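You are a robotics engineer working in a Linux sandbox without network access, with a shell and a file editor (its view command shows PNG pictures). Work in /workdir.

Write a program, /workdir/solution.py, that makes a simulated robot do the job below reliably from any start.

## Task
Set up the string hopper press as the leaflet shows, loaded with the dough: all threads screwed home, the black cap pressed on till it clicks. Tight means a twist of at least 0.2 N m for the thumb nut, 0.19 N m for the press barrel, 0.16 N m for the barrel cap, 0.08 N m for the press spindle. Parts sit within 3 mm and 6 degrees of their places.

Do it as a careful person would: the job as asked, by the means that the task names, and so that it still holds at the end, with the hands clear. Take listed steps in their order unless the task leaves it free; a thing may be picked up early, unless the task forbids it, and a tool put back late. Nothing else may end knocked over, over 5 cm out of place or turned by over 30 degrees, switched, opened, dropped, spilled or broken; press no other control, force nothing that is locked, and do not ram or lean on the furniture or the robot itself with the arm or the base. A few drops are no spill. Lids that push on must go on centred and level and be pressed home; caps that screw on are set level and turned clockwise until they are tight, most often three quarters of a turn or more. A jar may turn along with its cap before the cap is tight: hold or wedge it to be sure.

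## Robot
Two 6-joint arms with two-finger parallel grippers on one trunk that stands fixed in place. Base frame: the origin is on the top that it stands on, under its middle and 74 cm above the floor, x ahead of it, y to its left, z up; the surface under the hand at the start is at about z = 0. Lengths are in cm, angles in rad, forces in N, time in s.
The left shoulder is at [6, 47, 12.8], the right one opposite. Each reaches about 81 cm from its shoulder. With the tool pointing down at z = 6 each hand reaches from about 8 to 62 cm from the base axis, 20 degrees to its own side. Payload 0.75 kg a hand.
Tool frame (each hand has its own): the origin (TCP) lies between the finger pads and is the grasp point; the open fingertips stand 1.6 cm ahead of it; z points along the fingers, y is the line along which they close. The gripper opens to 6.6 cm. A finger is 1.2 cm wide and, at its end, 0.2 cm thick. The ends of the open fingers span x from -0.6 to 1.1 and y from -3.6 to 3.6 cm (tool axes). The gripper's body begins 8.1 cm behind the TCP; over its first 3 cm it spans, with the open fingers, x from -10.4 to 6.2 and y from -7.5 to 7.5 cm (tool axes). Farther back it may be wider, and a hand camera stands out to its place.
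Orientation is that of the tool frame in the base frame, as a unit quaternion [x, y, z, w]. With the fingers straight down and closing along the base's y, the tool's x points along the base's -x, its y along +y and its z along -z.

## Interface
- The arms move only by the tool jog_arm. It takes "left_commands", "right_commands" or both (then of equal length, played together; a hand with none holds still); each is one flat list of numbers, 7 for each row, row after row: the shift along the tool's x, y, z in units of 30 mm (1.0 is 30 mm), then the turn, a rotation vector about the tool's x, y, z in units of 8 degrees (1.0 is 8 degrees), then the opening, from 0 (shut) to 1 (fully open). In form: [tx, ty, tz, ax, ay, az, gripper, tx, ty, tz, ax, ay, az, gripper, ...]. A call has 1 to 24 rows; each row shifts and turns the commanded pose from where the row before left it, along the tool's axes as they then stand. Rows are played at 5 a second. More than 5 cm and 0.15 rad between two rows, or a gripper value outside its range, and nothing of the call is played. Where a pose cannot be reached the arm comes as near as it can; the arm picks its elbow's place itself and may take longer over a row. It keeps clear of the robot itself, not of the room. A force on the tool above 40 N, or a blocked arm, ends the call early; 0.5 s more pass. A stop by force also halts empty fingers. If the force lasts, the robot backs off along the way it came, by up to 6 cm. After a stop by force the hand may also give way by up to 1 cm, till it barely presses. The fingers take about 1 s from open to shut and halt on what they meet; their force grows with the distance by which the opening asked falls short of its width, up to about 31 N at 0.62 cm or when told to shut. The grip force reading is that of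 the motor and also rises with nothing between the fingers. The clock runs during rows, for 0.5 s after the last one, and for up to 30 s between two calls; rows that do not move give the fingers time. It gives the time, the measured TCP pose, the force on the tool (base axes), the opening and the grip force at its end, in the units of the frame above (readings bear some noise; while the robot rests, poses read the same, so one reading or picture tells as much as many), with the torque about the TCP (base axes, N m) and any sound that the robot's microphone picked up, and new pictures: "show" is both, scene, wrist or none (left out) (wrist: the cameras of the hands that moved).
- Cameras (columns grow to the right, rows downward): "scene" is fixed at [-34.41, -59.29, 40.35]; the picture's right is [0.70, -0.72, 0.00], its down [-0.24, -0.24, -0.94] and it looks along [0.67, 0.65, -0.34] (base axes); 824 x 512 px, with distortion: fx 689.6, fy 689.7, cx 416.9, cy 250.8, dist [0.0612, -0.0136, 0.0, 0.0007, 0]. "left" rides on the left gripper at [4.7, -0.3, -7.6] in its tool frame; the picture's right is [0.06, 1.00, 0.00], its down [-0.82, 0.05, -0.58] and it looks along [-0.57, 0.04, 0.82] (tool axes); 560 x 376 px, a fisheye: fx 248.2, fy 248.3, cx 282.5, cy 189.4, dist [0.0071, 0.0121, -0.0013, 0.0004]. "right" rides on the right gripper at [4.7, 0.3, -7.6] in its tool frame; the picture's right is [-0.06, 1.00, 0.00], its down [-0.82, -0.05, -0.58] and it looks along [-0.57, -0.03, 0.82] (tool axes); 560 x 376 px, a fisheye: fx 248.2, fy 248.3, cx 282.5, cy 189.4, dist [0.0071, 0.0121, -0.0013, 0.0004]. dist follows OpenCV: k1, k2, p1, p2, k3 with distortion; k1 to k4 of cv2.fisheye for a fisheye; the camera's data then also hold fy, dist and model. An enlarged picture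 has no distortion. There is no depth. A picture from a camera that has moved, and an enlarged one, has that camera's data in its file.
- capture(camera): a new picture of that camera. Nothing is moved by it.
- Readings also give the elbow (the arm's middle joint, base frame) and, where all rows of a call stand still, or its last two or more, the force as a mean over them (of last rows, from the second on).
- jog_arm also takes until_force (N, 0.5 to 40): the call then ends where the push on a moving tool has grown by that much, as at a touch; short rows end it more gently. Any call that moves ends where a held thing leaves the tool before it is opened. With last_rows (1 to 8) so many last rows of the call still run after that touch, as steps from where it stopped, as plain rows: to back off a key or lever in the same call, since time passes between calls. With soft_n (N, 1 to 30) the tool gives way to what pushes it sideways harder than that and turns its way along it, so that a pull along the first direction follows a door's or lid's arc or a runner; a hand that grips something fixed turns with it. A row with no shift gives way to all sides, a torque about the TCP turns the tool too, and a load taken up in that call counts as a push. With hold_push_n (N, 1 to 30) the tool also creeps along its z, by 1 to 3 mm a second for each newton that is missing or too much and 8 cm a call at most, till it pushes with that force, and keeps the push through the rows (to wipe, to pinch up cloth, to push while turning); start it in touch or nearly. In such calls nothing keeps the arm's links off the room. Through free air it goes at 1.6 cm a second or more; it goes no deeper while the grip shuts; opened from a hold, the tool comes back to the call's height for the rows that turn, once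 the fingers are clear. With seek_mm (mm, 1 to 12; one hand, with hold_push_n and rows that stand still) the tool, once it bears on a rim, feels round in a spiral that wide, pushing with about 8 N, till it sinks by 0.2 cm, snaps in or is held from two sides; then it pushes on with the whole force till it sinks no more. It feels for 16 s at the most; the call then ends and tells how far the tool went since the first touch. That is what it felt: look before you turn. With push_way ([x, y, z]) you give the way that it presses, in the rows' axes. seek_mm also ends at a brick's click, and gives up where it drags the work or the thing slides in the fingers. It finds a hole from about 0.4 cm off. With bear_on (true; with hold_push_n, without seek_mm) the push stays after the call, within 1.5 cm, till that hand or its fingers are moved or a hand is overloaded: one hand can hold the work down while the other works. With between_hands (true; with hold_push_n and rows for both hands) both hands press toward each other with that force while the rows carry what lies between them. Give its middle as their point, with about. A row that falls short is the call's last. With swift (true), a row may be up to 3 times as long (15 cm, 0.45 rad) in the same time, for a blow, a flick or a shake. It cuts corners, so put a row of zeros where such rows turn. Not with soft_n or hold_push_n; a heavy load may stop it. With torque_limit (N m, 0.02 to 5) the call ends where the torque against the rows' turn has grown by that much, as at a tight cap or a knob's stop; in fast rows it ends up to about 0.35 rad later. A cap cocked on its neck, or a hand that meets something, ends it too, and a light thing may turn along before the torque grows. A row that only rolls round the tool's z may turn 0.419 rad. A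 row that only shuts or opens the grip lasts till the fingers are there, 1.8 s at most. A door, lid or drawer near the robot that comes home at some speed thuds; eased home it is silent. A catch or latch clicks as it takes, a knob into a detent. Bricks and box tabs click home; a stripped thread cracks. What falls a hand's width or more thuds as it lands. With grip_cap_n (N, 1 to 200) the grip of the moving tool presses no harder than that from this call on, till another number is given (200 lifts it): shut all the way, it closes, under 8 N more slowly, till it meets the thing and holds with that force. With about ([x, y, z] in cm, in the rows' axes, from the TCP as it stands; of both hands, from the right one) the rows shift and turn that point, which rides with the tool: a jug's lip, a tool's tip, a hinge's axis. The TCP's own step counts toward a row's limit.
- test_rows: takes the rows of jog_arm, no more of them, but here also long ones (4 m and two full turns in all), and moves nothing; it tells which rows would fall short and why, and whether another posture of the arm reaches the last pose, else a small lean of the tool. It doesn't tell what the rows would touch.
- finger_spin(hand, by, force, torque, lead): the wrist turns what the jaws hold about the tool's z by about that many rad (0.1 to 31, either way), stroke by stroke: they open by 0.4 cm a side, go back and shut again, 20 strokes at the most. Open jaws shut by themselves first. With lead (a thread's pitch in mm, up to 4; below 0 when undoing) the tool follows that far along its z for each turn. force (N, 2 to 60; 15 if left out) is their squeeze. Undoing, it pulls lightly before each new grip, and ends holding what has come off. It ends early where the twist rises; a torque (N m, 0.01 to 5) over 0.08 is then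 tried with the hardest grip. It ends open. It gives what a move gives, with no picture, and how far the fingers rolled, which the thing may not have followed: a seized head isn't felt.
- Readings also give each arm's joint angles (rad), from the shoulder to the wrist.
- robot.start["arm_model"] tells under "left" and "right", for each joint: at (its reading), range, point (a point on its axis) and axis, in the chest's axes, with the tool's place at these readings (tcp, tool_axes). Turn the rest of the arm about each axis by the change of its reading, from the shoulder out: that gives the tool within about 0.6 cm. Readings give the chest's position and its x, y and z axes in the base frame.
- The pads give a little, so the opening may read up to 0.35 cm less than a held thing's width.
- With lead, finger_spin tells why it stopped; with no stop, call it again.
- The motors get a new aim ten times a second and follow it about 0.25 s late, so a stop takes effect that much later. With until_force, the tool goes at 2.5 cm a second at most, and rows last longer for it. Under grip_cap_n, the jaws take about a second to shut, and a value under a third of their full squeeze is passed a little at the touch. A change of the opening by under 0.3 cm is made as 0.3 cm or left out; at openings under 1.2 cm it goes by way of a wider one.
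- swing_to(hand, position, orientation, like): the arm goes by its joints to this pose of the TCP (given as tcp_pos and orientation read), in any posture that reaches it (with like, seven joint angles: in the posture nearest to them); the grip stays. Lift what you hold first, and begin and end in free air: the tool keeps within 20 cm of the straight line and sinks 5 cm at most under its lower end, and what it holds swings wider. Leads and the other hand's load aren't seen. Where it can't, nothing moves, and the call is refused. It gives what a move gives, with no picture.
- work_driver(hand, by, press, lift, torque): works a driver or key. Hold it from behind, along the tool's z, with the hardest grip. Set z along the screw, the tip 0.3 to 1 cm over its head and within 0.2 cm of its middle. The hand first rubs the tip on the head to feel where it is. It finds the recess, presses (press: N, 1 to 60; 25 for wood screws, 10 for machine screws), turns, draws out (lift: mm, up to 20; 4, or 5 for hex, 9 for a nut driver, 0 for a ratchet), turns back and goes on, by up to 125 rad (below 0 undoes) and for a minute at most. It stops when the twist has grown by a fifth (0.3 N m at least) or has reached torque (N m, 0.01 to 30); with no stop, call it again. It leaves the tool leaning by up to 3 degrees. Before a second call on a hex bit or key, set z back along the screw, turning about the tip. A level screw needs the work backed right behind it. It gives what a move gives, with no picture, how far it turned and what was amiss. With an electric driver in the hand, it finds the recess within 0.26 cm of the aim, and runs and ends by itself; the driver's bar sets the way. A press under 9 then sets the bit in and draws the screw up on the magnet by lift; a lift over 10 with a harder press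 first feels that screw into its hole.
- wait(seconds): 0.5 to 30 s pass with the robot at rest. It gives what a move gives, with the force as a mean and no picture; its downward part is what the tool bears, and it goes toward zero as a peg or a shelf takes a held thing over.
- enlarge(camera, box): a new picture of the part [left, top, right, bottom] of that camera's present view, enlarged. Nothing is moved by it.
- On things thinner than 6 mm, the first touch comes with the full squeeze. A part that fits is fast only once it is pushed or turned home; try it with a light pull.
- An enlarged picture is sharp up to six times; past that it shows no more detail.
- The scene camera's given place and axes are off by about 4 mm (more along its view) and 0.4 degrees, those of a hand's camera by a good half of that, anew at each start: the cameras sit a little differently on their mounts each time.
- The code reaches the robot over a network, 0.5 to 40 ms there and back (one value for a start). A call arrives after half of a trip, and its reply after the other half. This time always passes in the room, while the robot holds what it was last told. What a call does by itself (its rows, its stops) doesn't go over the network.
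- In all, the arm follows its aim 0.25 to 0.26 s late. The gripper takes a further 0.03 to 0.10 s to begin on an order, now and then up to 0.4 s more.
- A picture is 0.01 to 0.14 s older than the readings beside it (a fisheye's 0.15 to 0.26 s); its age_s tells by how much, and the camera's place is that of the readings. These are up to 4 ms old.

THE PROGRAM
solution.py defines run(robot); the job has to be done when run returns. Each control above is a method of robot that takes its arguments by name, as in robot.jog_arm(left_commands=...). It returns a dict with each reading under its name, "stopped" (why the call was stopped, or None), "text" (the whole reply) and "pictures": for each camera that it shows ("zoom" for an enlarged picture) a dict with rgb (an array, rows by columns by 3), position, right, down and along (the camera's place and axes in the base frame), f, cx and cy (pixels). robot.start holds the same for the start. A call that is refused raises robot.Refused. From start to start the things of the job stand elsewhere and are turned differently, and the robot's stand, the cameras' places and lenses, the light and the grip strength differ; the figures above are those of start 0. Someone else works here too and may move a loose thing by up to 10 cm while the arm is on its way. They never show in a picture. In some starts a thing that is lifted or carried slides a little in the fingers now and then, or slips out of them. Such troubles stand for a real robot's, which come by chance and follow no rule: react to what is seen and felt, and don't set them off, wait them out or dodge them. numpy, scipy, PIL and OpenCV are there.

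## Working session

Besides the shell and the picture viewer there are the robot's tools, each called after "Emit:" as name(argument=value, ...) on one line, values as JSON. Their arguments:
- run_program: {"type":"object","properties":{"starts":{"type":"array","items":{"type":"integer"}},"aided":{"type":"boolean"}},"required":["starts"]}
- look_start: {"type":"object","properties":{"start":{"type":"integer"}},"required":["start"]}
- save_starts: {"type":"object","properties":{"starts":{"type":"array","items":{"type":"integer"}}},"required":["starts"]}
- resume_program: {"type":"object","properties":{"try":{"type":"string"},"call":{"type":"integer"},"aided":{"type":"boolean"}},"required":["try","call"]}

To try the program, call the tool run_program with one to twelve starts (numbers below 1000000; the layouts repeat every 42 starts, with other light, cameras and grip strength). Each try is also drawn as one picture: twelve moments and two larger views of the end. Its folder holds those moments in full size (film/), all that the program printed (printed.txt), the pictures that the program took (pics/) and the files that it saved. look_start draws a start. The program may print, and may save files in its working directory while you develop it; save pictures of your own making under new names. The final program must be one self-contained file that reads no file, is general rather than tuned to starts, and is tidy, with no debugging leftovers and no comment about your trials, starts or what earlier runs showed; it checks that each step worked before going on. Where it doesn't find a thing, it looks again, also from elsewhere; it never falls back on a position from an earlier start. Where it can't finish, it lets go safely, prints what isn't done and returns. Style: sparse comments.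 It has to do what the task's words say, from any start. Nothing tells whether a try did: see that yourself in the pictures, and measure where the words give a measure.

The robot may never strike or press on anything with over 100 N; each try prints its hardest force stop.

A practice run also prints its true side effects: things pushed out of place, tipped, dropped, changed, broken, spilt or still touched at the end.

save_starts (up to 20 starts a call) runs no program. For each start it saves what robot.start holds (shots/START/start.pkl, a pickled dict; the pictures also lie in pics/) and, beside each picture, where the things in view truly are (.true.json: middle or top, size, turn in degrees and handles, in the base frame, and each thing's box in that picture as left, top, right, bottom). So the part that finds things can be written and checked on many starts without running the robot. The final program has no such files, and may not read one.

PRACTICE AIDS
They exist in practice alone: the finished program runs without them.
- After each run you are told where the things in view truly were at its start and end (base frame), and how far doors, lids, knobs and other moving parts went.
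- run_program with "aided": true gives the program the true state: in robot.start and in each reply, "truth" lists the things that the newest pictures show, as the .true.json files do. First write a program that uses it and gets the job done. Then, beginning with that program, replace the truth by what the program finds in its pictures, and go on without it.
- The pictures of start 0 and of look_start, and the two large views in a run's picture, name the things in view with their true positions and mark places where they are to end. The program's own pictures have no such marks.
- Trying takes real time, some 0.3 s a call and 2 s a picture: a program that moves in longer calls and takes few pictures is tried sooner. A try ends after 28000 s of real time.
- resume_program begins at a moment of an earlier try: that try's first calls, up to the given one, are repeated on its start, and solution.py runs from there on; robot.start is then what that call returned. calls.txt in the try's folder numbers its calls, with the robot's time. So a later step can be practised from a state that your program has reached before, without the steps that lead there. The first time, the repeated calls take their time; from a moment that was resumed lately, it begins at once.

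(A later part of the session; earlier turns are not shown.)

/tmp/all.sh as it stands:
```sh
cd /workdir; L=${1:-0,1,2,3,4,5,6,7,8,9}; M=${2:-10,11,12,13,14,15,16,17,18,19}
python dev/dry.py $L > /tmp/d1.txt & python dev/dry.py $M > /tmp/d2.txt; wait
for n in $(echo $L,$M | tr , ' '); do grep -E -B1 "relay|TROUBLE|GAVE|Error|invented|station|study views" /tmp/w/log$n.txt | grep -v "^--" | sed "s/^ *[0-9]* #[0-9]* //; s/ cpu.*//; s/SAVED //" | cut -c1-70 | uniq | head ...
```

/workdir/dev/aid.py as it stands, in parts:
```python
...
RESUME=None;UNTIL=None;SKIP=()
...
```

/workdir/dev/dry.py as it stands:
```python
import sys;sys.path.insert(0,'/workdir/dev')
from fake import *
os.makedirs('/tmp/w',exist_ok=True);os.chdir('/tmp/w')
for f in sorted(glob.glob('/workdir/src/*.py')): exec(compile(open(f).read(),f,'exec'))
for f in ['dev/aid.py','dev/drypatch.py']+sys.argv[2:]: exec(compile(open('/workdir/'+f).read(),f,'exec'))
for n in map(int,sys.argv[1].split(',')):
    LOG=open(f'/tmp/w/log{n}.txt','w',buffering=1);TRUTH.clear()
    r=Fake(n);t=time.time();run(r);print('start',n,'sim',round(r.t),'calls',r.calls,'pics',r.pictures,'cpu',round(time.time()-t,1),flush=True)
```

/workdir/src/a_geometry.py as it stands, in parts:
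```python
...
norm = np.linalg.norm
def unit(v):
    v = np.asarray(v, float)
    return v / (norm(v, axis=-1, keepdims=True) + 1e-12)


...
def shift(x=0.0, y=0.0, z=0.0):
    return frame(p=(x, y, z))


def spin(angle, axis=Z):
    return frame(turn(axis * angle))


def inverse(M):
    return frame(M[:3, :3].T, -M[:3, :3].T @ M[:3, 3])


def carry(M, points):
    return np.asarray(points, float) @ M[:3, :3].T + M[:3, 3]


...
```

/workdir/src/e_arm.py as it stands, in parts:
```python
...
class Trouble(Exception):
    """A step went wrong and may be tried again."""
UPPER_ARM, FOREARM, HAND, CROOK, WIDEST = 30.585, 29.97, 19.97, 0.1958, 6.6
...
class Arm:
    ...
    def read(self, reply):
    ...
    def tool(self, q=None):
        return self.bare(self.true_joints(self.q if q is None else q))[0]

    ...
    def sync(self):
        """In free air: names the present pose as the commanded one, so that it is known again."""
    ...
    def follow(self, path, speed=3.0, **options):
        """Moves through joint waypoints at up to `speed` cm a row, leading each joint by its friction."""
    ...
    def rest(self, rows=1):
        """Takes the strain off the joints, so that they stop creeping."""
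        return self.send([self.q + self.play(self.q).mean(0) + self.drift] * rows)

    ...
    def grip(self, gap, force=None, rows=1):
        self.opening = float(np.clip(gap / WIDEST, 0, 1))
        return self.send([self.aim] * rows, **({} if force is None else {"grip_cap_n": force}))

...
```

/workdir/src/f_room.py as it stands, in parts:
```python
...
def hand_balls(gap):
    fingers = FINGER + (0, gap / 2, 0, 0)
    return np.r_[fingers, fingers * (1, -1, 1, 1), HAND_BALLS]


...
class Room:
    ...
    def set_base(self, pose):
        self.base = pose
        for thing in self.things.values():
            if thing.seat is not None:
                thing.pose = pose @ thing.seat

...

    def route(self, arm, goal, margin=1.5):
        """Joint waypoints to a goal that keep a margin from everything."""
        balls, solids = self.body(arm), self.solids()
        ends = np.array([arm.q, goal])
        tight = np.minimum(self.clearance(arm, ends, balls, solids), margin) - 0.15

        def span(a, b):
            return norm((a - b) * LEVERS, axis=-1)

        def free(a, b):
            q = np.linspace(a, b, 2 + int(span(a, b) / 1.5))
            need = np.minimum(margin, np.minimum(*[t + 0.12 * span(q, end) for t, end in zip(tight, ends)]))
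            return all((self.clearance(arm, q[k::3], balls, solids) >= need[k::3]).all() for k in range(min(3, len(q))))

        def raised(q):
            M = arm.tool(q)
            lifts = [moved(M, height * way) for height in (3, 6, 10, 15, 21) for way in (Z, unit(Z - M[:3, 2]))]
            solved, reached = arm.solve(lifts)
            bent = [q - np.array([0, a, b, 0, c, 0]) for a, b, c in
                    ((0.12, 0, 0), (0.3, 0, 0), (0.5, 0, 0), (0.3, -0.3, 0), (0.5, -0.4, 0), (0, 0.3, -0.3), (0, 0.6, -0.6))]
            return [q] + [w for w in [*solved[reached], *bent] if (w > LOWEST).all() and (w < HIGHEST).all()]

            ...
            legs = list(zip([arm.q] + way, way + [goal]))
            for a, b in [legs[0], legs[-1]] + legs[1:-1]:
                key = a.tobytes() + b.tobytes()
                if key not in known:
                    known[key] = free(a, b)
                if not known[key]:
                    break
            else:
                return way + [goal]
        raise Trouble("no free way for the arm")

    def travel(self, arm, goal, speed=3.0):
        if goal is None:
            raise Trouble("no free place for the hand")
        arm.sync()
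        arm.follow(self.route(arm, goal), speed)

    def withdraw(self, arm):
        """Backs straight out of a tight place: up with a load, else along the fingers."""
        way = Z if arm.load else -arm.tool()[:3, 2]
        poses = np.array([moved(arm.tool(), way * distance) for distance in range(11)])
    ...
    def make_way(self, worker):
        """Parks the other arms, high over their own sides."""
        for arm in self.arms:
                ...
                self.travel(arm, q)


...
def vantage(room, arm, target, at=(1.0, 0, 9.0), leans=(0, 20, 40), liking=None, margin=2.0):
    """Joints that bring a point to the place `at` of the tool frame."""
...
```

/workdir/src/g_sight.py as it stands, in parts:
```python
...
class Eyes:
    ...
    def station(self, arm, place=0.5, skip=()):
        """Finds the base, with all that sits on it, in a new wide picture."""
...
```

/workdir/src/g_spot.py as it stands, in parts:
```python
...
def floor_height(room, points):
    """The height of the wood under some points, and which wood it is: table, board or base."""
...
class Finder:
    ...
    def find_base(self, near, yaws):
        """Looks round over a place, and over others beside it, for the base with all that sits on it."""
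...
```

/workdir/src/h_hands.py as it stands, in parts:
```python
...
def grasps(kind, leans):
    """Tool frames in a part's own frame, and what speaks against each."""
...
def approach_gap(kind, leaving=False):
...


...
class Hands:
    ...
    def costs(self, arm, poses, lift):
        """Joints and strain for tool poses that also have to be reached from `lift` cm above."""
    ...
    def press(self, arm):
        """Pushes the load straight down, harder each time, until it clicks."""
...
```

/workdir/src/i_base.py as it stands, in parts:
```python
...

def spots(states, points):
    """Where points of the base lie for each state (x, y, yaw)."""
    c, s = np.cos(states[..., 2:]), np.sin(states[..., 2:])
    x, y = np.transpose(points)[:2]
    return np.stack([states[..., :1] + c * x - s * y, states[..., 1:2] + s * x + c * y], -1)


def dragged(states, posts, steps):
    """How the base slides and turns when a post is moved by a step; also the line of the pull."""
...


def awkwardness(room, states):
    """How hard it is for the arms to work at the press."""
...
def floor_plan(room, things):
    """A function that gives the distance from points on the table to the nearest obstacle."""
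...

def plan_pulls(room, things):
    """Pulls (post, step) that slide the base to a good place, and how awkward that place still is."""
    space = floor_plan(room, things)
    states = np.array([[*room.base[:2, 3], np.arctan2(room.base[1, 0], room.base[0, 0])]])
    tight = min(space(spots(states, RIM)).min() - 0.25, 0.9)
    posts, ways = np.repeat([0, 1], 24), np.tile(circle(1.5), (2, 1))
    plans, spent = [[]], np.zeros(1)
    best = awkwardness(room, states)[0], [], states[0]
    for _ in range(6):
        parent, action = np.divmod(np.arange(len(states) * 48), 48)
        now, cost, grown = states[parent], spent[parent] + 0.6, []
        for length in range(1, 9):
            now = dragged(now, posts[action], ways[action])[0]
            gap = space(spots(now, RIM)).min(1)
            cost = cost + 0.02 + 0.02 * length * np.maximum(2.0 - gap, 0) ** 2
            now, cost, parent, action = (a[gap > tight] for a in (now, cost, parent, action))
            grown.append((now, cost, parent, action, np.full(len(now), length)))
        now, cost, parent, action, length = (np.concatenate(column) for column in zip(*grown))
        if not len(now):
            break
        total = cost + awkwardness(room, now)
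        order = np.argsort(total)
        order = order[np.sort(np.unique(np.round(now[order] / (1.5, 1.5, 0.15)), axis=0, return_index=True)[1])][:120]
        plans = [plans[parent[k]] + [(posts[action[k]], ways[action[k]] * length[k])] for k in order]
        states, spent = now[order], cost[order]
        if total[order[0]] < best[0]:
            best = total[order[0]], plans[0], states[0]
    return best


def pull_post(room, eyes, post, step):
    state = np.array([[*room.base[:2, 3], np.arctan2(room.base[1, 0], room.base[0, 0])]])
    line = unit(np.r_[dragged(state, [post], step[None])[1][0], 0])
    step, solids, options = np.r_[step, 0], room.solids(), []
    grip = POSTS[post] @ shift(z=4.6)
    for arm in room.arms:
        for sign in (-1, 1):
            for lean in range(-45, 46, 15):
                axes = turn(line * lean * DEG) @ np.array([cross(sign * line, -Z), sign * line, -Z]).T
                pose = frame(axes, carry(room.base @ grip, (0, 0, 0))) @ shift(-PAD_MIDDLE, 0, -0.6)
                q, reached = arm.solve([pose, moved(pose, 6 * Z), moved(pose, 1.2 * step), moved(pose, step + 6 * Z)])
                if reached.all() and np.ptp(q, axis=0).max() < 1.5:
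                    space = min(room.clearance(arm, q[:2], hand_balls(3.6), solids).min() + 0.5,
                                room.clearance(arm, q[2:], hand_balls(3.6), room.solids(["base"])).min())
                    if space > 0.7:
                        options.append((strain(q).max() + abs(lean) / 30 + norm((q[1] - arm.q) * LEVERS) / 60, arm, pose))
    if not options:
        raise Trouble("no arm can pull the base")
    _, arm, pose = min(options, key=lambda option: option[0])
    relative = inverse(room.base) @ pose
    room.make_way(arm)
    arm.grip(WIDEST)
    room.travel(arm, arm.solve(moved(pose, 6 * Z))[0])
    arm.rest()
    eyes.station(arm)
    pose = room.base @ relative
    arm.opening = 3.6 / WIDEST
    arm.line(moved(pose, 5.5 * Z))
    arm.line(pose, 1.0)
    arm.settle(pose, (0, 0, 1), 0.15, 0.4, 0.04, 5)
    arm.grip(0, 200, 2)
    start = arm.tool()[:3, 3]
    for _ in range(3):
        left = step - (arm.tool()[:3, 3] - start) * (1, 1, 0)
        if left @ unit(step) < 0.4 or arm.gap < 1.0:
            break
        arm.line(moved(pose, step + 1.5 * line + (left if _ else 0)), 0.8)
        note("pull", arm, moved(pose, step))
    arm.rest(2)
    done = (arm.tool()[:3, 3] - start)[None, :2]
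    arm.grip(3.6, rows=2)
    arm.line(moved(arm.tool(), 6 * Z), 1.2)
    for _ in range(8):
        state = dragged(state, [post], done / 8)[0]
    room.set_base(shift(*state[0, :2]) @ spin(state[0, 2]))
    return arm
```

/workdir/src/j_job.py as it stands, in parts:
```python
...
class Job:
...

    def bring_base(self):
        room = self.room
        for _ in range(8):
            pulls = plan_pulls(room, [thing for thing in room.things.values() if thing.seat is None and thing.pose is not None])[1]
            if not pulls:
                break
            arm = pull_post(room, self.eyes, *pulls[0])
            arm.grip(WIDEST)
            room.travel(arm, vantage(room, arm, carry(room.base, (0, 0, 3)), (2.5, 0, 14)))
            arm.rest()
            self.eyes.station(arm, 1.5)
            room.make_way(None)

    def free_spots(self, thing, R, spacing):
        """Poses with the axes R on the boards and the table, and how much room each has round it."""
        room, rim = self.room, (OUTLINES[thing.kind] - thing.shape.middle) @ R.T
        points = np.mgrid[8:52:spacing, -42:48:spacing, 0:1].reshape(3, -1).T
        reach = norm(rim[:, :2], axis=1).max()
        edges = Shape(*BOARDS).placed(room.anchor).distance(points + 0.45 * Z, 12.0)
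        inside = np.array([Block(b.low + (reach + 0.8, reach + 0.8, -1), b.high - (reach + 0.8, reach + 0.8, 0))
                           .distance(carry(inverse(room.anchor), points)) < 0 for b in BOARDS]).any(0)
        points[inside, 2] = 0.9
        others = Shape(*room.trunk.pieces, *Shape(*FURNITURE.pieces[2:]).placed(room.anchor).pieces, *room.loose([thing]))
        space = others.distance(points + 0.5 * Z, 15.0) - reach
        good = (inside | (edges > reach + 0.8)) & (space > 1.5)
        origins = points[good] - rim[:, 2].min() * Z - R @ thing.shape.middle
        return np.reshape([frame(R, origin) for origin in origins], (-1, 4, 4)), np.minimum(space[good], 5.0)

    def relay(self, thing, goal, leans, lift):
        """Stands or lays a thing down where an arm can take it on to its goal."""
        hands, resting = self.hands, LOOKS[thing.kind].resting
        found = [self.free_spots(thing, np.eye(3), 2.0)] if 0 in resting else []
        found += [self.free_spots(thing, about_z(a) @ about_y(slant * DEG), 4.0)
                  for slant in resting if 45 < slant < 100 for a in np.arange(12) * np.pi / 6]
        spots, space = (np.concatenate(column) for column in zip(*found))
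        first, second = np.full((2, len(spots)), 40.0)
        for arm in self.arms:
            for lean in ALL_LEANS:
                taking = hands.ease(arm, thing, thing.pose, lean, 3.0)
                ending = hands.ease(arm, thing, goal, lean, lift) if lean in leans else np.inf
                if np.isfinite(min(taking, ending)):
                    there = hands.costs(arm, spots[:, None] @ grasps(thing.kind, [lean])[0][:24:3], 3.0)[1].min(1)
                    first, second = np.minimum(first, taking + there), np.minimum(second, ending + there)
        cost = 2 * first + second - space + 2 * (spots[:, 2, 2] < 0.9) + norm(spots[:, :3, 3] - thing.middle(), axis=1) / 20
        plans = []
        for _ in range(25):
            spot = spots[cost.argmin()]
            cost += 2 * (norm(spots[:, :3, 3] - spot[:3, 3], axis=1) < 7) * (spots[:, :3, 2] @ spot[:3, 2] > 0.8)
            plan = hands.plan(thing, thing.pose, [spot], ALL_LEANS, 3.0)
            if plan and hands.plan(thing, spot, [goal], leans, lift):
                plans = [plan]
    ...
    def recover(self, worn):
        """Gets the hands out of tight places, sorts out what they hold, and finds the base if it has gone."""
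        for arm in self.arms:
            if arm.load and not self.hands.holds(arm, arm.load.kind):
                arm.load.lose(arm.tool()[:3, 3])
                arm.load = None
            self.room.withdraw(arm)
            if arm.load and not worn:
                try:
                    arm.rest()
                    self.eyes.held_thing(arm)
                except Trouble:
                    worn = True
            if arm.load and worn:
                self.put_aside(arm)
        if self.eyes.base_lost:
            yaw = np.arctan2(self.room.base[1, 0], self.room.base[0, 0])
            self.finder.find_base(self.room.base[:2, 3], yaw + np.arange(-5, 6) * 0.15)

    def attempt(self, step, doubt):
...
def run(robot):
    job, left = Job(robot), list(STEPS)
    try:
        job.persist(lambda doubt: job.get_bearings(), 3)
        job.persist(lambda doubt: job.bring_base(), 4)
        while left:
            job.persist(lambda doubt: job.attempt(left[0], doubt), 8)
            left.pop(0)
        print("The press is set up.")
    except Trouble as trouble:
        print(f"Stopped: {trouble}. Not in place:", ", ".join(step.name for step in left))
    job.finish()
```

```bash
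cd /workdir && python - <<'E'
def sub(path,a,b,count=1):
    s=open(path).read(); assert a in s,(path,a); open(path,'w').write(s.replace(a,b,count))
sub('src/f_room.py','def route(self, arm, goal, margin=1.5):','def route(self, arm, goal, margin):')
sub('src/f_room.py','t + 0.12 * span(q, end)','t + 0.055 * margin ** 2 * span(q, end)')
sub('src/f_room.py','for way in (Z, unit(Z - M[:3, 2]))]','for way in (Z, -M[:3, 2])]')
sub('src/f_room.py','''                return way + [goal]
        raise Trouble("no free way for the arm")
''','''                return way + [goal]
        return None
''')
sub('src/f_room.py','''        if goal is None:
            raise Trouble("no free place for the hand")
        arm.sync()
        arm.follow(self.route(arm, goal), speed)
''','''        arm.sync()
        path = goal is not None and (self.route(arm, goal, 1.5) or self.route(arm, goal, 0.7))
        if not path:
            raise Trouble("no free way for the arm")
        arm.follow(path, speed)
''')
sub('src/j_job.py','''                    there = hands.costs(arm, spots[:, None] @ grasps(thing.kind, [lean])[0][:24:3], 3.0)[1].min(1)
''','''                    poses = spots[:, None] @ grasps(thing.kind, [lean])[0][::3]
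                    lowest = poses[..., 2, 3] + (poses[..., 2, :3] @ balls[:, :3].T - balls[:, 3]).min(-1)
                    there = np.where(lowest > floor[:, None] + 0.1, hands.costs(arm, poses, 3.0)[1], np.inf).min(1)
''')
sub('src/j_job.py','''        first, second = np.full((2, len(spots)), 40.0)
''','''        balls, floor = hand_balls(approach_gap(thing.kind)), floor_height(self.room, spots[:, :3] @ np.r_[thing.shape.middle, 1])[0]
        first, second = np.full((2, len(spots)), 40.0)
''')
s=open('src/i_base.py').read()
s=s.replace('''def plan_pulls(room, things):
    """Pulls (post, step) that slide the base to a good place, and how awkward that place still is."""
    space = floor_plan(room, things)
''','''def plan_pulls(room, banned):
    """Pulls (post, step) that slide the base to a good place; the first is unlike the banned ones."""
    space = floor_plan(room, [thing for thing in room.things.values() if thing.seat is None and thing.pose is not None])
''')
s=s.replace('''    best = awkwardness(room, states)[0], [], states[0]
''','''    best = awkwardness(room, states)[0], []
''')
s=s.replace('''            now, cost, parent, action = (a[gap > tight] for a in (now, cost, parent, action))
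''','''            for post, step in banned if plans == [[]] else []:
                gap[(posts[action] == post) & (norm(ways[action] * length - step, axis=1) < 2.5)] = -1
            now, cost, parent, action = (a[gap > tight] for a in (now, cost, parent, action))
''')
s=s.replace('''            best = total[order[0]], plans[0], states[0]
    return best


def pull_post(room, eyes, post, step):
''','''            best = total[order[0]], plans[0]
    return best[1]


def hold_on_post(room, post, step):
    """An arm and its pose for a pull, with the fingers closing along the line of the pull; also that line."""
''')
s=s.replace('''    if not options:
        raise Trouble("no arm can pull the base")
    _, arm, pose = min(options, key=lambda option: option[0])
    relative = inverse(room.base) @ pose
''','''    return (*min(options, key=lambda option: option[0])[1:], line) if options else None


def pull_post(room, eyes, post, step, arm, pose, line):
    relative, step = inverse(room.base) @ pose, np.r_[step, 0]
''')
s=s.replace('''    state = np.array([[*room.base[:2, 3], np.arctan2(room.base[1, 0], room.base[0, 0])]])
    line = unit(np.r_[dragged(state, ''','''    line = unit(np.r_[dragged(planar(room.base), ''')
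s=s.replace('''    states = np.array([[*room.base[:2, 3], np.arctan2(room.base[1, 0], room.base[0, 0])]])
''','''    states = planar(room.base)
''')
s=s.replace('''    done = (arm.tool()[:3, 3] - start)[None, :2]
''','''    done, state = (arm.tool()[:3, 3] - start)[None, :2], planar(room.base)
''')
s=s.replace('''    room.set_base(shift(*state[0, :2]) @ spin(state[0, 2]))
    return arm
''','''    room.set_base(shift(*state[0, :2]) @ spin(state[0, 2]))
    arm.grip(WIDEST)
    room.travel(arm, vantage(room, arm, carry(room.base, (0, 0, 3)), (2.5, 0, 14)))
    arm.rest()
    eyes.station(arm, 1.5)


def bring_base(room, eyes):
    """Slides the base by its posts to where an arm can work straight over the top of the press."""
    for _ in range(8):
        room.make_way(None)
        banned, hold = [], None
        while not hold:
            pulls = plan_pulls(room, banned)
            if not pulls or len(banned) > 30:
                return
            hold = hold_on_post(room, *pulls[0])
            banned.append(pulls[0])
        eyes.base_lost = True
        pull_post(room, eyes, *pulls[0], *hold)
''')
s=s.replace('''def spots(states, points):''','''def planar(pose):
    return np.array([[*pose[:2, 3], np.arctan2(pose[1, 0], pose[0, 0])]])


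def spots(states, points):''')
s=s.replace("        eyes.base_lost = True\n        pull_post","        pull_post")
s=s.replace('''    arm.grip(0, 200, 2)
    start =''','''    arm.grip(0, 200, 2)
    eyes.base_lost = True
    start =''')
open('src/i_base.py','w').write(s)
s=open('src/j_job.py').read()
a=s.index('    def bring_base(');b=s.index('    def free_spots(')
s=s[:a]+s[b:]
s=s.replace("job.bring_base()","bring_base(job.room, job.eyes)")
s=s.replace('''            yaw = np.arctan2(self.room.base[1, 0], self.room.base[0, 0])
            self.finder.find_base(self.room.base[:2, 3], yaw + np.arange(-5, 6) * 0.15)
''','''            self.finder.find_base(self.room.base[:2, 3], planar(self.room.base)[0, 2] + np.arange(-5, 6) * 0.15)
''')
s=s.replace('''            self.room.withdraw(arm)
''','''            if not arm.load and arm.gap < 3.5 and arm.opening == 0:
                arm.grip(3.6, 200, 2)
            self.room.withdraw(arm)
''')
open('src/j_job.py','w').write(s)
sub('dev/aid.py','job.bring_base()','bring_base(job.room,job.eyes)')
E
bash /tmp/all.sh 4,9,11,0 12,18,19,7; echo "UNTIL='base'" > dev/cfg.py; python build.py dev/aid.py dev/cfg.py
cp /tmp/all.sh dev/all.sh
```

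```text
4: black cap|TROUBLE no arm can take the black cap|GAVE UP no arm can take the black cap
9: barrel|relay r [ 33.87 -38.31   2.93] [ 0.5  -0.86 -0.06]|spindle|relay r [37.96 -5.54  0.62] [0.49 0.85 0.17]
12: black cap|relay r [  8.81 -14.     1.  ] [-1.  0.  0.]|relay r [  8. -14.   0.] [0. 0. 1.]
18: black cap|study views 1
2496 lines
```

Emit:
run_program(starts=[0,1,4,5,9,11,12,15], aided=true)

```text
start 0: the program ran to its end; ended at 200 s after 158 calls; force stops 0; side effects: none; picture: runs/023_start0/film.png
truly, at the start (base frame, cm): press base middle [29.8, 6.9, 4.5], turned -94.0 degrees; steel saucer middle [35.3, 46.9, 1.9], turned -170.0 degrees; press bridge middle [46.0, 37.5, 2.6], turned -90.0 degrees; steel disc middle [27.2, -33.9, 1.5], turned 85.0 degrees; star disc middle [5.6, 30.9, 0.6], turned 0.0 degrees; ribbon disc middle [13.3, 21.5, 0.6], turned 101.0 degrees; noodle disc middle [26.4, 32.4, 1.5], turned -112.0 degrees; dough roll middle [36.8, -25.1, 3.3], turned 2.0 degrees; press piston middle [38.2, -35.7, 2.1], turned 51.0 degrees; hand wheel middle [35.2, -16.5, 1.7], turned -90.0 degrees; thumb nut middle [33.5, 31.5, 1.8], turned 90.0 degrees; thumb nut middle [42.7, 25.1, 1.8], turned -3.0 degrees; press barrel middle [44.4, -14.0, 3.6], turned 49.0 degrees; barrel cap middle [51.2, -23.2, 2.4], turned 133.0 degrees; press spindle middle [20.2, -31.5, 2.1], turned -166.0 degrees; wheel cap middle [19.5, -22.2, 1.2], turned -180.0 degrees
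truly, at the end (base frame, cm): press base middle [29.8, 6.9, 4.5], turned -94.0 degrees; steel saucer middle [35.3, 46.9, 1.9], turned -170.0 degrees; press bridge middle [46.0, 37.5, 2.6], turned -90.0 degrees; steel disc middle [27.2, -33.9, 1.5], turned 85.0 degrees; star disc middle [5.6, 30.9, 0.6], turned 0.0 degrees; ribbon disc middle [13.3, 21.5, 0.6], turned 101.0 degrees; noodle disc middle [26.4, 32.4, 1.5], turned -112.0 degrees; dough roll middle [36.8, -25.1, 3.3], turned 2.0 degrees; press piston middle [38.2, -35.7, 2.1], turned 51.0 degrees; hand wheel middle [35.2, -16.5, 1.7], turned -90.0 degrees; thumb nut middle [33.5, 31.5, 1.8], turned 90.0 degrees; thumb nut middle [42.7, 25.1, 1.8], turned -3.0 degrees; press barrel middle [44.4, -14.0, 3.6], turned 49.0 degrees; barrel cap middle [51.2, -23.2, 2.4], turned 133.0 degrees; press spindle middle [20.2, -31.5, 2.1], turned -166.0 degrees; wheel cap middle [19.5, -22.2, 1.2], turned -180.0 degrees

start 1: the program ran to its end; ended at 1 s after 4 calls; force stops 0; side effects: none; picture: runs/023_start1/film.png
truly, at the start (base frame, cm): press base middle [35.8, -4.1, 4.5], turned -97.0 degrees; steel saucer middle [28.7, 37.9, 1.9], turned -122.0 degrees; press bridge middle [46.0, 27.5, 2.6], turned -90.0 degrees; steel disc middle [33.5, -45.3, 1.4], turned -25.0 degrees; star disc middle [9.0, 21.7, 0.6], turned -31.0 degrees; ribbon disc middle [13.5, 31.7, 0.6], turned -40.0 degrees; noodle disc middle [27.3, 14.4, 1.5], turned -69.0 degrees; dough roll middle [15.9, -35.9, 1.6], turned 88.0 degrees; press piston middle [24.5, -44.8, 2.3], turned -167.0 degrees; hand wheel middle [47.1, -33.5, 1.7], turned -175.0 degrees; thumb nut middle [34.6, 22.1, 1.8], turned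 117.0 degrees; thumb nut middle [43.4, 13.1, 1.8], turned -167.0 degrees; press barrel middle [39.1, -23.1, 3.6], turned 157.0 degrees; barrel cap middle [20.6, -23.1, 2.6], turned 145.0 degrees; press spindle middle [21.2, -30.8, 2.2], turned -106.0 degrees; wheel cap middle [28.0, -23.4, 1.7], turned 62.0 degrees
truly, at the end (base frame, cm): press base middle [35.8, -4.1, 4.5], turned -97.0 degrees; steel saucer middle [28.7, 37.9, 1.9], turned -122.0 degrees; press bridge middle [46.0, 27.5, 2.6], turned -90.0 degrees; steel disc middle [33.5, -45.3, 1.4], turned -25.0 degrees; star disc middle [9.0, 21.7, 0.6], turned -31.0 degrees; ribbon disc middle [13.5, 31.7, 0.6], turned -40.0 degrees; noodle disc middle [27.3, 14.4, 1.5], turned -69.0 degrees; dough roll middle [15.9, -35.9, 1.6], turned 88.0 degrees; press piston middle [24.5, -44.8, 2.3], turned -167.0 degrees; hand wheel middle [47.1, -33.5, 1.7], turned -175.0 degrees; thumb nut middle [34.6, 22.1, 1.8], turned 117.0 degrees; thumb nut middle [43.4, 13.1, 1.8], turned -167.0 degrees; press barrel middle [39.1, -23.1, 3.6], turned 157.0 degrees; barrel cap middle [20.6, -23.1, 2.6], turned 145.0 degrees; press spindle middle [21.2, -30.8, 2.2], turned -106.0 degrees; wheel cap middle [28.0, -23.4, 1.7], turned 62.0 degrees
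crash

start 4: the simulator could not run this start; take another

start 5: the program ran to its end; ended at 1 s after 4 calls; force stops 0; side effects: none; picture: runs/023_start5/film.png
truly, at the start (base frame, cm): press base middle [37.8, -3.7, 4.5], turned 4.0 degrees; steel saucer middle [34.6, 37.9, 1.9], turned 68.0 degrees; press bridge middle [46.0, 27.5, 2.6], turned -90.0 degrees; steel disc middle [39.3, -32.1, 1.5], turned 77.0 degrees; star disc middle [15.3, 26.8, 0.6], turned -180.0 degrees; ribbon disc middle [14.9, 36.5, 0.6], turned -42.0 degrees; noodle disc middle [7.0, 14.2, 0.6], turned -110.0 degrees; dough roll middle [46.8, -19.7, 3.3], turned -54.0 degrees; press piston middle [24.3, -44.6, 2.3], turned -166.0 degrees; hand wheel middle [35.3, -22.4, 1.7], turned 151.0 degrees; thumb nut middle [24.7, 39.0, 1.0], turned -87.0 degrees; thumb nut middle [31.0, 17.1, 1.8], turned 165.0 degrees; press barrel middle [50.2, -34.7, 3.3], turned 148.0 degrees; barrel cap middle [33.7, -43.7, 2.6], turned -64.0 degrees; press spindle middle [25.5, -37.9, 2.2], turned 73.0 degrees; wheel cap middle [19.4, -30.8, 1.2], turned -35.0 degrees
truly, at the end (base frame, cm): press base middle [37.8, -3.7, 4.5], turned 4.0 degrees; steel saucer middle [34.6, 37.9, 1.9], turned 68.0 degrees; press bridge middle [46.0, 27.5, 2.6], turned -90.0 degrees; steel disc middle [39.3, -32.1, 1.5], turned 77.0 degrees; star disc middle [15.3, 26.8, 0.6], turned -180.0 degrees; ribbon disc middle [14.9, 36.5, 0.6], turned -42.0 degrees; noodle disc middle [7.0, 14.2, 0.6], turned -110.0 degrees; dough roll middle [46.8, -19.7, 3.3], turned -54.0 degrees; press piston middle [24.3, -44.6, 2.3], turned -166.0 degrees; hand wheel middle [35.3, -22.4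, 1.7], turned 151.0 degrees; thumb nut middle [24.7, 39.0, 1.0], turned -87.0 degrees; thumb nut middle [31.0, 17.1, 1.8], turned 165.0 degrees; press barrel middle [50.2, -34.7, 3.3], turned 148.0 degrees; barrel cap middle [33.7, -43.7, 2.6], turned -64.0 degrees; press spindle middle [25.5, -37.9, 2.2], turned 73.0 degrees; wheel cap middle [19.4, -30.8, 1.2], turned -35.0 degrees
crash

start 9: the simulator could not run this start; take another

start 11: the program did not end by itself; ended at 186 s after 151 calls; force stops 0; side effects: none; picture: runs/023_start11/film.png
truly, at the start (base frame, cm): press base middle [37.6, 6.8, 4.5], turned -175.0 degrees; steel saucer middle [34.5, 42.0, 1.9], turned -90.0 degrees; press bridge middle [46.0, 37.5, 2.6], turned -90.0 degrees; steel disc middle [19.5, -11.6, 1.1], turned 143.0 degrees; star disc middle [10.9, 22.5, 0.6], turned 89.0 degrees; ribbon disc middle [24.7, 42.8, 1.5], turned 7.0 degrees; noodle disc middle [21.0, 23.9, 1.5], turned 176.0 degrees; dough roll middle [27.1, -16.9, 3.3], turned 5.0 degrees; press piston middle [24.1, -32.4, 2.3], turned -64.0 degrees; hand wheel middle [35.2, -16.5, 1.7], turned -90.0 degrees; thumb nut middle [34.5, 29.5, 1.8], turned -61.0 degrees; thumb nut middle [31.4, 20.6, 1.8], turned -2.0 degrees; press barrel middle [47.2, -15.0, 3.6], turned 37.0 degrees; barrel cap middle [37.0, -34.6, 2.6], turned 118.0 degrees; press spindle middle [24.7, -25.6, 2.2], turned 82.0 degrees; wheel cap middle [37.5, -23.9, 1.7], turned -97.0 degrees
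truly, at the end (base frame, cm): press base middle [37.6, 6.8, 4.5], turned -175.0 degrees; steel saucer middle [34.5, 42.0, 1.9], turned -90.0 degrees; press bridge middle [46.0, 37.5, 2.6], turned -90.0 degrees; steel disc middle [19.5, -11.6, 1.1], turned 143.0 degrees; star disc middle [10.9, 22.5, 0.6], turned 89.0 degrees; ribbon disc middle [24.7, 42.8, 1.5], turned 7.0 degrees; noodle disc middle [21.0, 23.9, 1.5], turned 176.0 degrees; dough roll middle [27.1, -16.9, 3.3], turned 5.0 degrees; press piston middle [24.1, -32.4, 2.3], turned -64.0 degrees; hand wheel middle [35.2, -16.5, 1.7], turned -90.0 degrees; thumb nut middle [34.5, 29.5, 1.8], turned -61.0 degrees; thumb nut middle [31.4, 20.6, 1.8], turned -2.0 degrees; press barrel middle [47.2, -15.0, 3.6], turned 37.0 degrees; barrel cap middle [37.0, -34.6, 2.6], turned 118.0 degrees; press spindle middle [24.7, -25.6, 2.2], turned 82.0 degrees; wheel cap middle [37.5, -23.9, 1.7], turned -97.0 degrees

start 12: the simulator could not run this start; take another

start 15: the program did not end by itself; ended at 188 s after 150 calls; force stops 0; side effects: none; picture: runs/023_start15/film.png
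truly, at the start (base frame, cm): press base middle [32.9, 6.4, 4.5], turned -97.0 degrees; steel saucer middle [25.6, 48.6, 1.8], turned -141.0 degrees; press bridge middle [41.0, 37.5, 2.6], turned -90.0 degrees; steel disc middle [14.6, -32.0, 1.5], turned 155.0 degrees; star disc middle [7.6, 22.9, 0.6], turned -77.0 degrees; ribbon disc middle [3.4, 29.4, 0.6], turned 78.0 degrees; noodle disc middle [22.9, 28.4, 1.5], turned -29.0 degrees; dough roll middle [15.8, -22.6, 3.3], turned 117.0 degrees; press piston middle [22.0, -31.2, 2.3], turned 26.0 degrees; hand wheel middle [27.6, -14.4, 1.7], turned 42.0 degrees; thumb nut middle [32.0, 30.8, 1.8], turned 92.0 degrees; thumb nut middle [35.9, 25.1, 1.8], turned 72.0 degrees; press barrel middle [33.2, -28.7, 3.6], turned 16.0 degrees; barrel cap middle [43.2, -21.0, 2.6], turned -163.0 degrees; press spindle middle [42.0, -28.7, 2.2], turned -144.0 degrees; wheel cap middle [41.0, -35.7, 1.7], turned 102.0 degrees
truly, at the end (base frame, cm): press base middle [32.9, 6.4, 4.5], turned -97.0 degrees; steel saucer middle [25.6, 48.6, 1.8], turned -141.0 degrees; press bridge middle [41.0, 37.5, 2.6], turned -90.0 degrees; steel disc middle [14.6, -32.0, 1.5], turned 155.0 degrees; star disc middle [7.6, 22.9, 0.6], turned -77.0 degrees; ribbon disc middle [3.4, 29.4, 0.6], turned 78.0 degrees; noodle disc middle [22.9, 28.4, 1.5], turned -29.0 degrees; dough roll middle [15.8, -22.6, 3.3], turned 117.0 degrees; press piston middle [22.0, -31.2, 2.3], turned 26.0 degrees; hand wheel middle [27.6, -14.4, 1.7], turned 42.0 degrees; thumb nut middle [32.0, 30.8, 1.8], turned 92.0 degrees; thumb nut middle [35.9, 25.1, 1.8], turned 72.0 degrees; press barrel middle [33.2, -28.7, 3.6], turned 16.0 degrees; barrel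 cap middle [43.2, -21.0, 2.6], turned -163.0 degrees; press spindle middle [42.0, -28.7, 2.2], turned -144.0 degrees; wheel cap middle [41.0, -35.7, 1.7], turned 102.0 degrees
```

```bash
cd /workdir; ls runs/023_start*/ -d; for s in 0 11 15; do tail -3 runs/023_start$s/printed.txt; done; tail -8 runs/023_start1/log.txt; free -m; cat /sys/fs/cgroup/memory.max /sys/fs/cgroup/memory.events 2>/dev/null; cut -c1-130 runs/023_start0/log.txt; tail -3 runs/023_start11/log.txt; du -sh runs/023_start0/*.pkl
```

```text
runs/023_start0/
runs/023_start1/
runs/023_start11/
runs/023_start12/
runs/023_start15/
runs/023_start4/
runs/023_start5/
runs/023_start9/
  File "solution.py", line 741, in send
    reply = self.call("jog_arm", **{self.hand + "_commands": np.ravel(rows).tolist()}, **options)
  File "solution.py", line 2427, in _logged
    r=_call(self,name,**k);NOW['n']+=1;NOW['t']=r.get('time_s',NOW['t']);take_truth(r.get('truth'))
  File "solution.py", line 701, in call
    raise Trouble(f"{name} was refused: {refusal}") from None
<run_path>.Trouble: jog_arm was refused: 1.0015151515151517 is not a number from 0 to 1

               total        used        free      shared  buff/cache   available
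Mem:            3984         338        3585          13         281        3646
Swap:              0           0           0
   18 #22 base l 0.53 n343 [ 7.67 18.48  0.37] [ -0.3   3.3 -92.7] ERR [-0.95  1.43  0.36] tilt 3/0 dyaw 1
   28 #25 base l 0.65 n187 [ 7.67 18.52  0.33] [ -0.6   2.8 -93.4] ERR [-0.96  1.5   0.33] tilt 3/0 dyaw 1
   37 #28 base l 0.57 n331 [ 7.6  18.55  0.2 ] [ -0.5   3.6 -92.8] ERR [-0.99  1.5   0.2 ] tilt 3/0 dyaw 1
   43 #31 study l 0.66 n399 [0.67 0.32 0.07] [ 0.4 -1.3  0.6] ERR [-0.42  1.79  0.26] tilt 3/0 dyaw 2
   49 #34 study l 0.67 n456 [-0.11 -0.23 -0.01] [ 0.3  0.  -0. ] ERR [ 0.31  0.1  -0.01] tilt 0/0 dyaw 2
   54 #37 study l 0.67 n393 [-0.01  0.02 -0.02] [ 0.1  0.  -0. ] ERR [ 0.38  0.08 -0.02] tilt 0/0 dyaw -0
   63 #41 study l 0.60 n320 [0.07 0.02 0.08] [ 0.2 -0.1 -0.1] ERR [0.44 0.05 0.08] tilt 0/0 dyaw -1
   68 #44 study l 0.61 n339 [-0.01  0.04 -0.03] [0.4 0.5 0.5] ERR [ 0.41  0.02 -0.03] tilt 1/0 dyaw -0
   76 #48 study l 0.69 n474 [-0.02  0.02 -0.06] [ 0.5  0.4 -0. ] ERR [ 0.42 -0.01 -0.06] tilt 1/0 dyaw -0
   91 #54 study r 0.58 n420 [-1.    0.9  -0.08] [ 1.1 -1.6  1.9] ERR [-0.67  0.75 -0.08] tilt 2/0 dyaw 2
   98 #58 study r 0.69 n414 [-0.04 -0.28 -0.03] [-0.4  0.3  0.1] ERR [-0.23 -0.69 -0.03] tilt 1/0 dyaw -1
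  104 #61 study r 0.64 n377 [ 0.13 -0.05 -0.03] [-0.5 -0.3 -0.1] ERR [-0.27 -0.54 -0.03] tilt 1/0 dyaw -2
  109 #64 study r 0.58 n334 [-0.05 -0.    0.  ] [ 0.6  0.6 -0.2] ERR [-0.4  -0.56  0.  ] tilt 1/0 dyaw -2
  117 #68 study r 0.63 n365 [-0.03 -0.14 -0.1 ] [-0.1  0.3 -0. ] ERR [-0.38 -0.63 -0.1 ] tilt 0/0 dyaw -2
  124 #71 study r 0.65 n468 [-0.07  0.03  0.06] [-0.2  0.3  0.1] ERR [-0.33 -0.39  0.06] tilt 0/0 dyaw -1
  196 #157 found noodle disc 1.73 [27. 32.  1.] ERR [ 0.79 -0.32 -0.1 ] tilt 0/0 dyaw -1
  196 #157 found saucer 1.72 [36. 46.  2.] ERR [ 1.05 -0.49  0.05] tilt 0/0
  196 #157 found star disc 1.71 [ 6. 31.  1.] ERR [0.72 0.18 0.02] tilt 1/0 dyaw -1
  196 #157 found cap 1.67 [ 51. -24.   3.] ERR [-0.12 -0.6   0.41] tilt 17/17
  196 #157 found ribbon disc 1.65 [14. 21.  1.] ERR [ 0.59 -0.09 -0.04] tilt 0/0 dyaw -1
  196 #157 found piston 1.64 [ 38. -36.   2.] ERR [-0.41 -0.62  0.24] tilt 29/29
  196 #157 found wheel 1.55 [ 35. -17.   2.] ERR [ 0.09 -0.42  0.1 ] tilt 0/0 dyaw -1
  196 #157 found bridge 1.52 [47. 37.  2.] ERR [ 0.87 -0.62 -0.23] tilt 1/0 dyaw -1
  196 #157 found nut 1.44 [34. 31.  1.] ERR [ 0.84 -0.41 -0.5 ] tilt 0/0
  196 #157 found dough 1.43 [ 37. -26.   3.] ERR [-0.28 -0.45  0.02] tilt 1/0
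  196 #157 found nut 1.40 [44. 24.  1.] ERR [ 0.84 -0.8  -0.43] tilt 0/0
  196 #157 found steel disc 1.34 [ 27. -34.   2.] ERR [-0.37 -0.53  0.18] tilt 1/0
  196 #157 found spindle 1.32 [ 20. -32.   2.] ERR [-0.27 -0.14  0.38] tilt 69/68
  196 #157 found barrel 1.24 [ 45. -15.   4.] ERR [ 0.29 -0.64  0.08] tilt 93/94
  196 #157 found black cap 1.21 [ 19. -22.   1.] ERR [-0.12 -0.09  0.26] tilt 33/33
  196 #157 looks 38 cpu 154
  196 #157 looks 0 cpu 154
  196 #157 looks 0 cpu 154
  196 #157 looks 0 cpu 154
  196 #157 looks 0 cpu 154
  196 #157 looks 0 cpu 154
  200 #158 anchor [ 0.11 -0.22] yaw -1.3 bridge [[46.0, 37.5, 2.6]] lost []
  200 #158 SAVED base cpu 154
  101 #60 study r 0.59 n325 [-0.01  0.13  0.07] [ 0.4 -0.2 -0.1] ERR [0.12 0.65 0.07] tilt 0/0 dyaw -0
  109 #64 study r 0.61 n359 [ 0.04  0.01 -0.03] [ 0.2 -0.1  0.2] ERR [ 0.11  0.49 -0.03] tilt 0/0 dyaw 0
  114 #67 study r 0.58 n475 [-0.04  0.03  0.11] [0.  0.  0.1] ERR [0.04 0.51 0.11] tilt 0/0 dyaw 0
61M	runs/023_start0/looks_0157.pkl
2.5M	runs/023_start0/state_base.pkl
```

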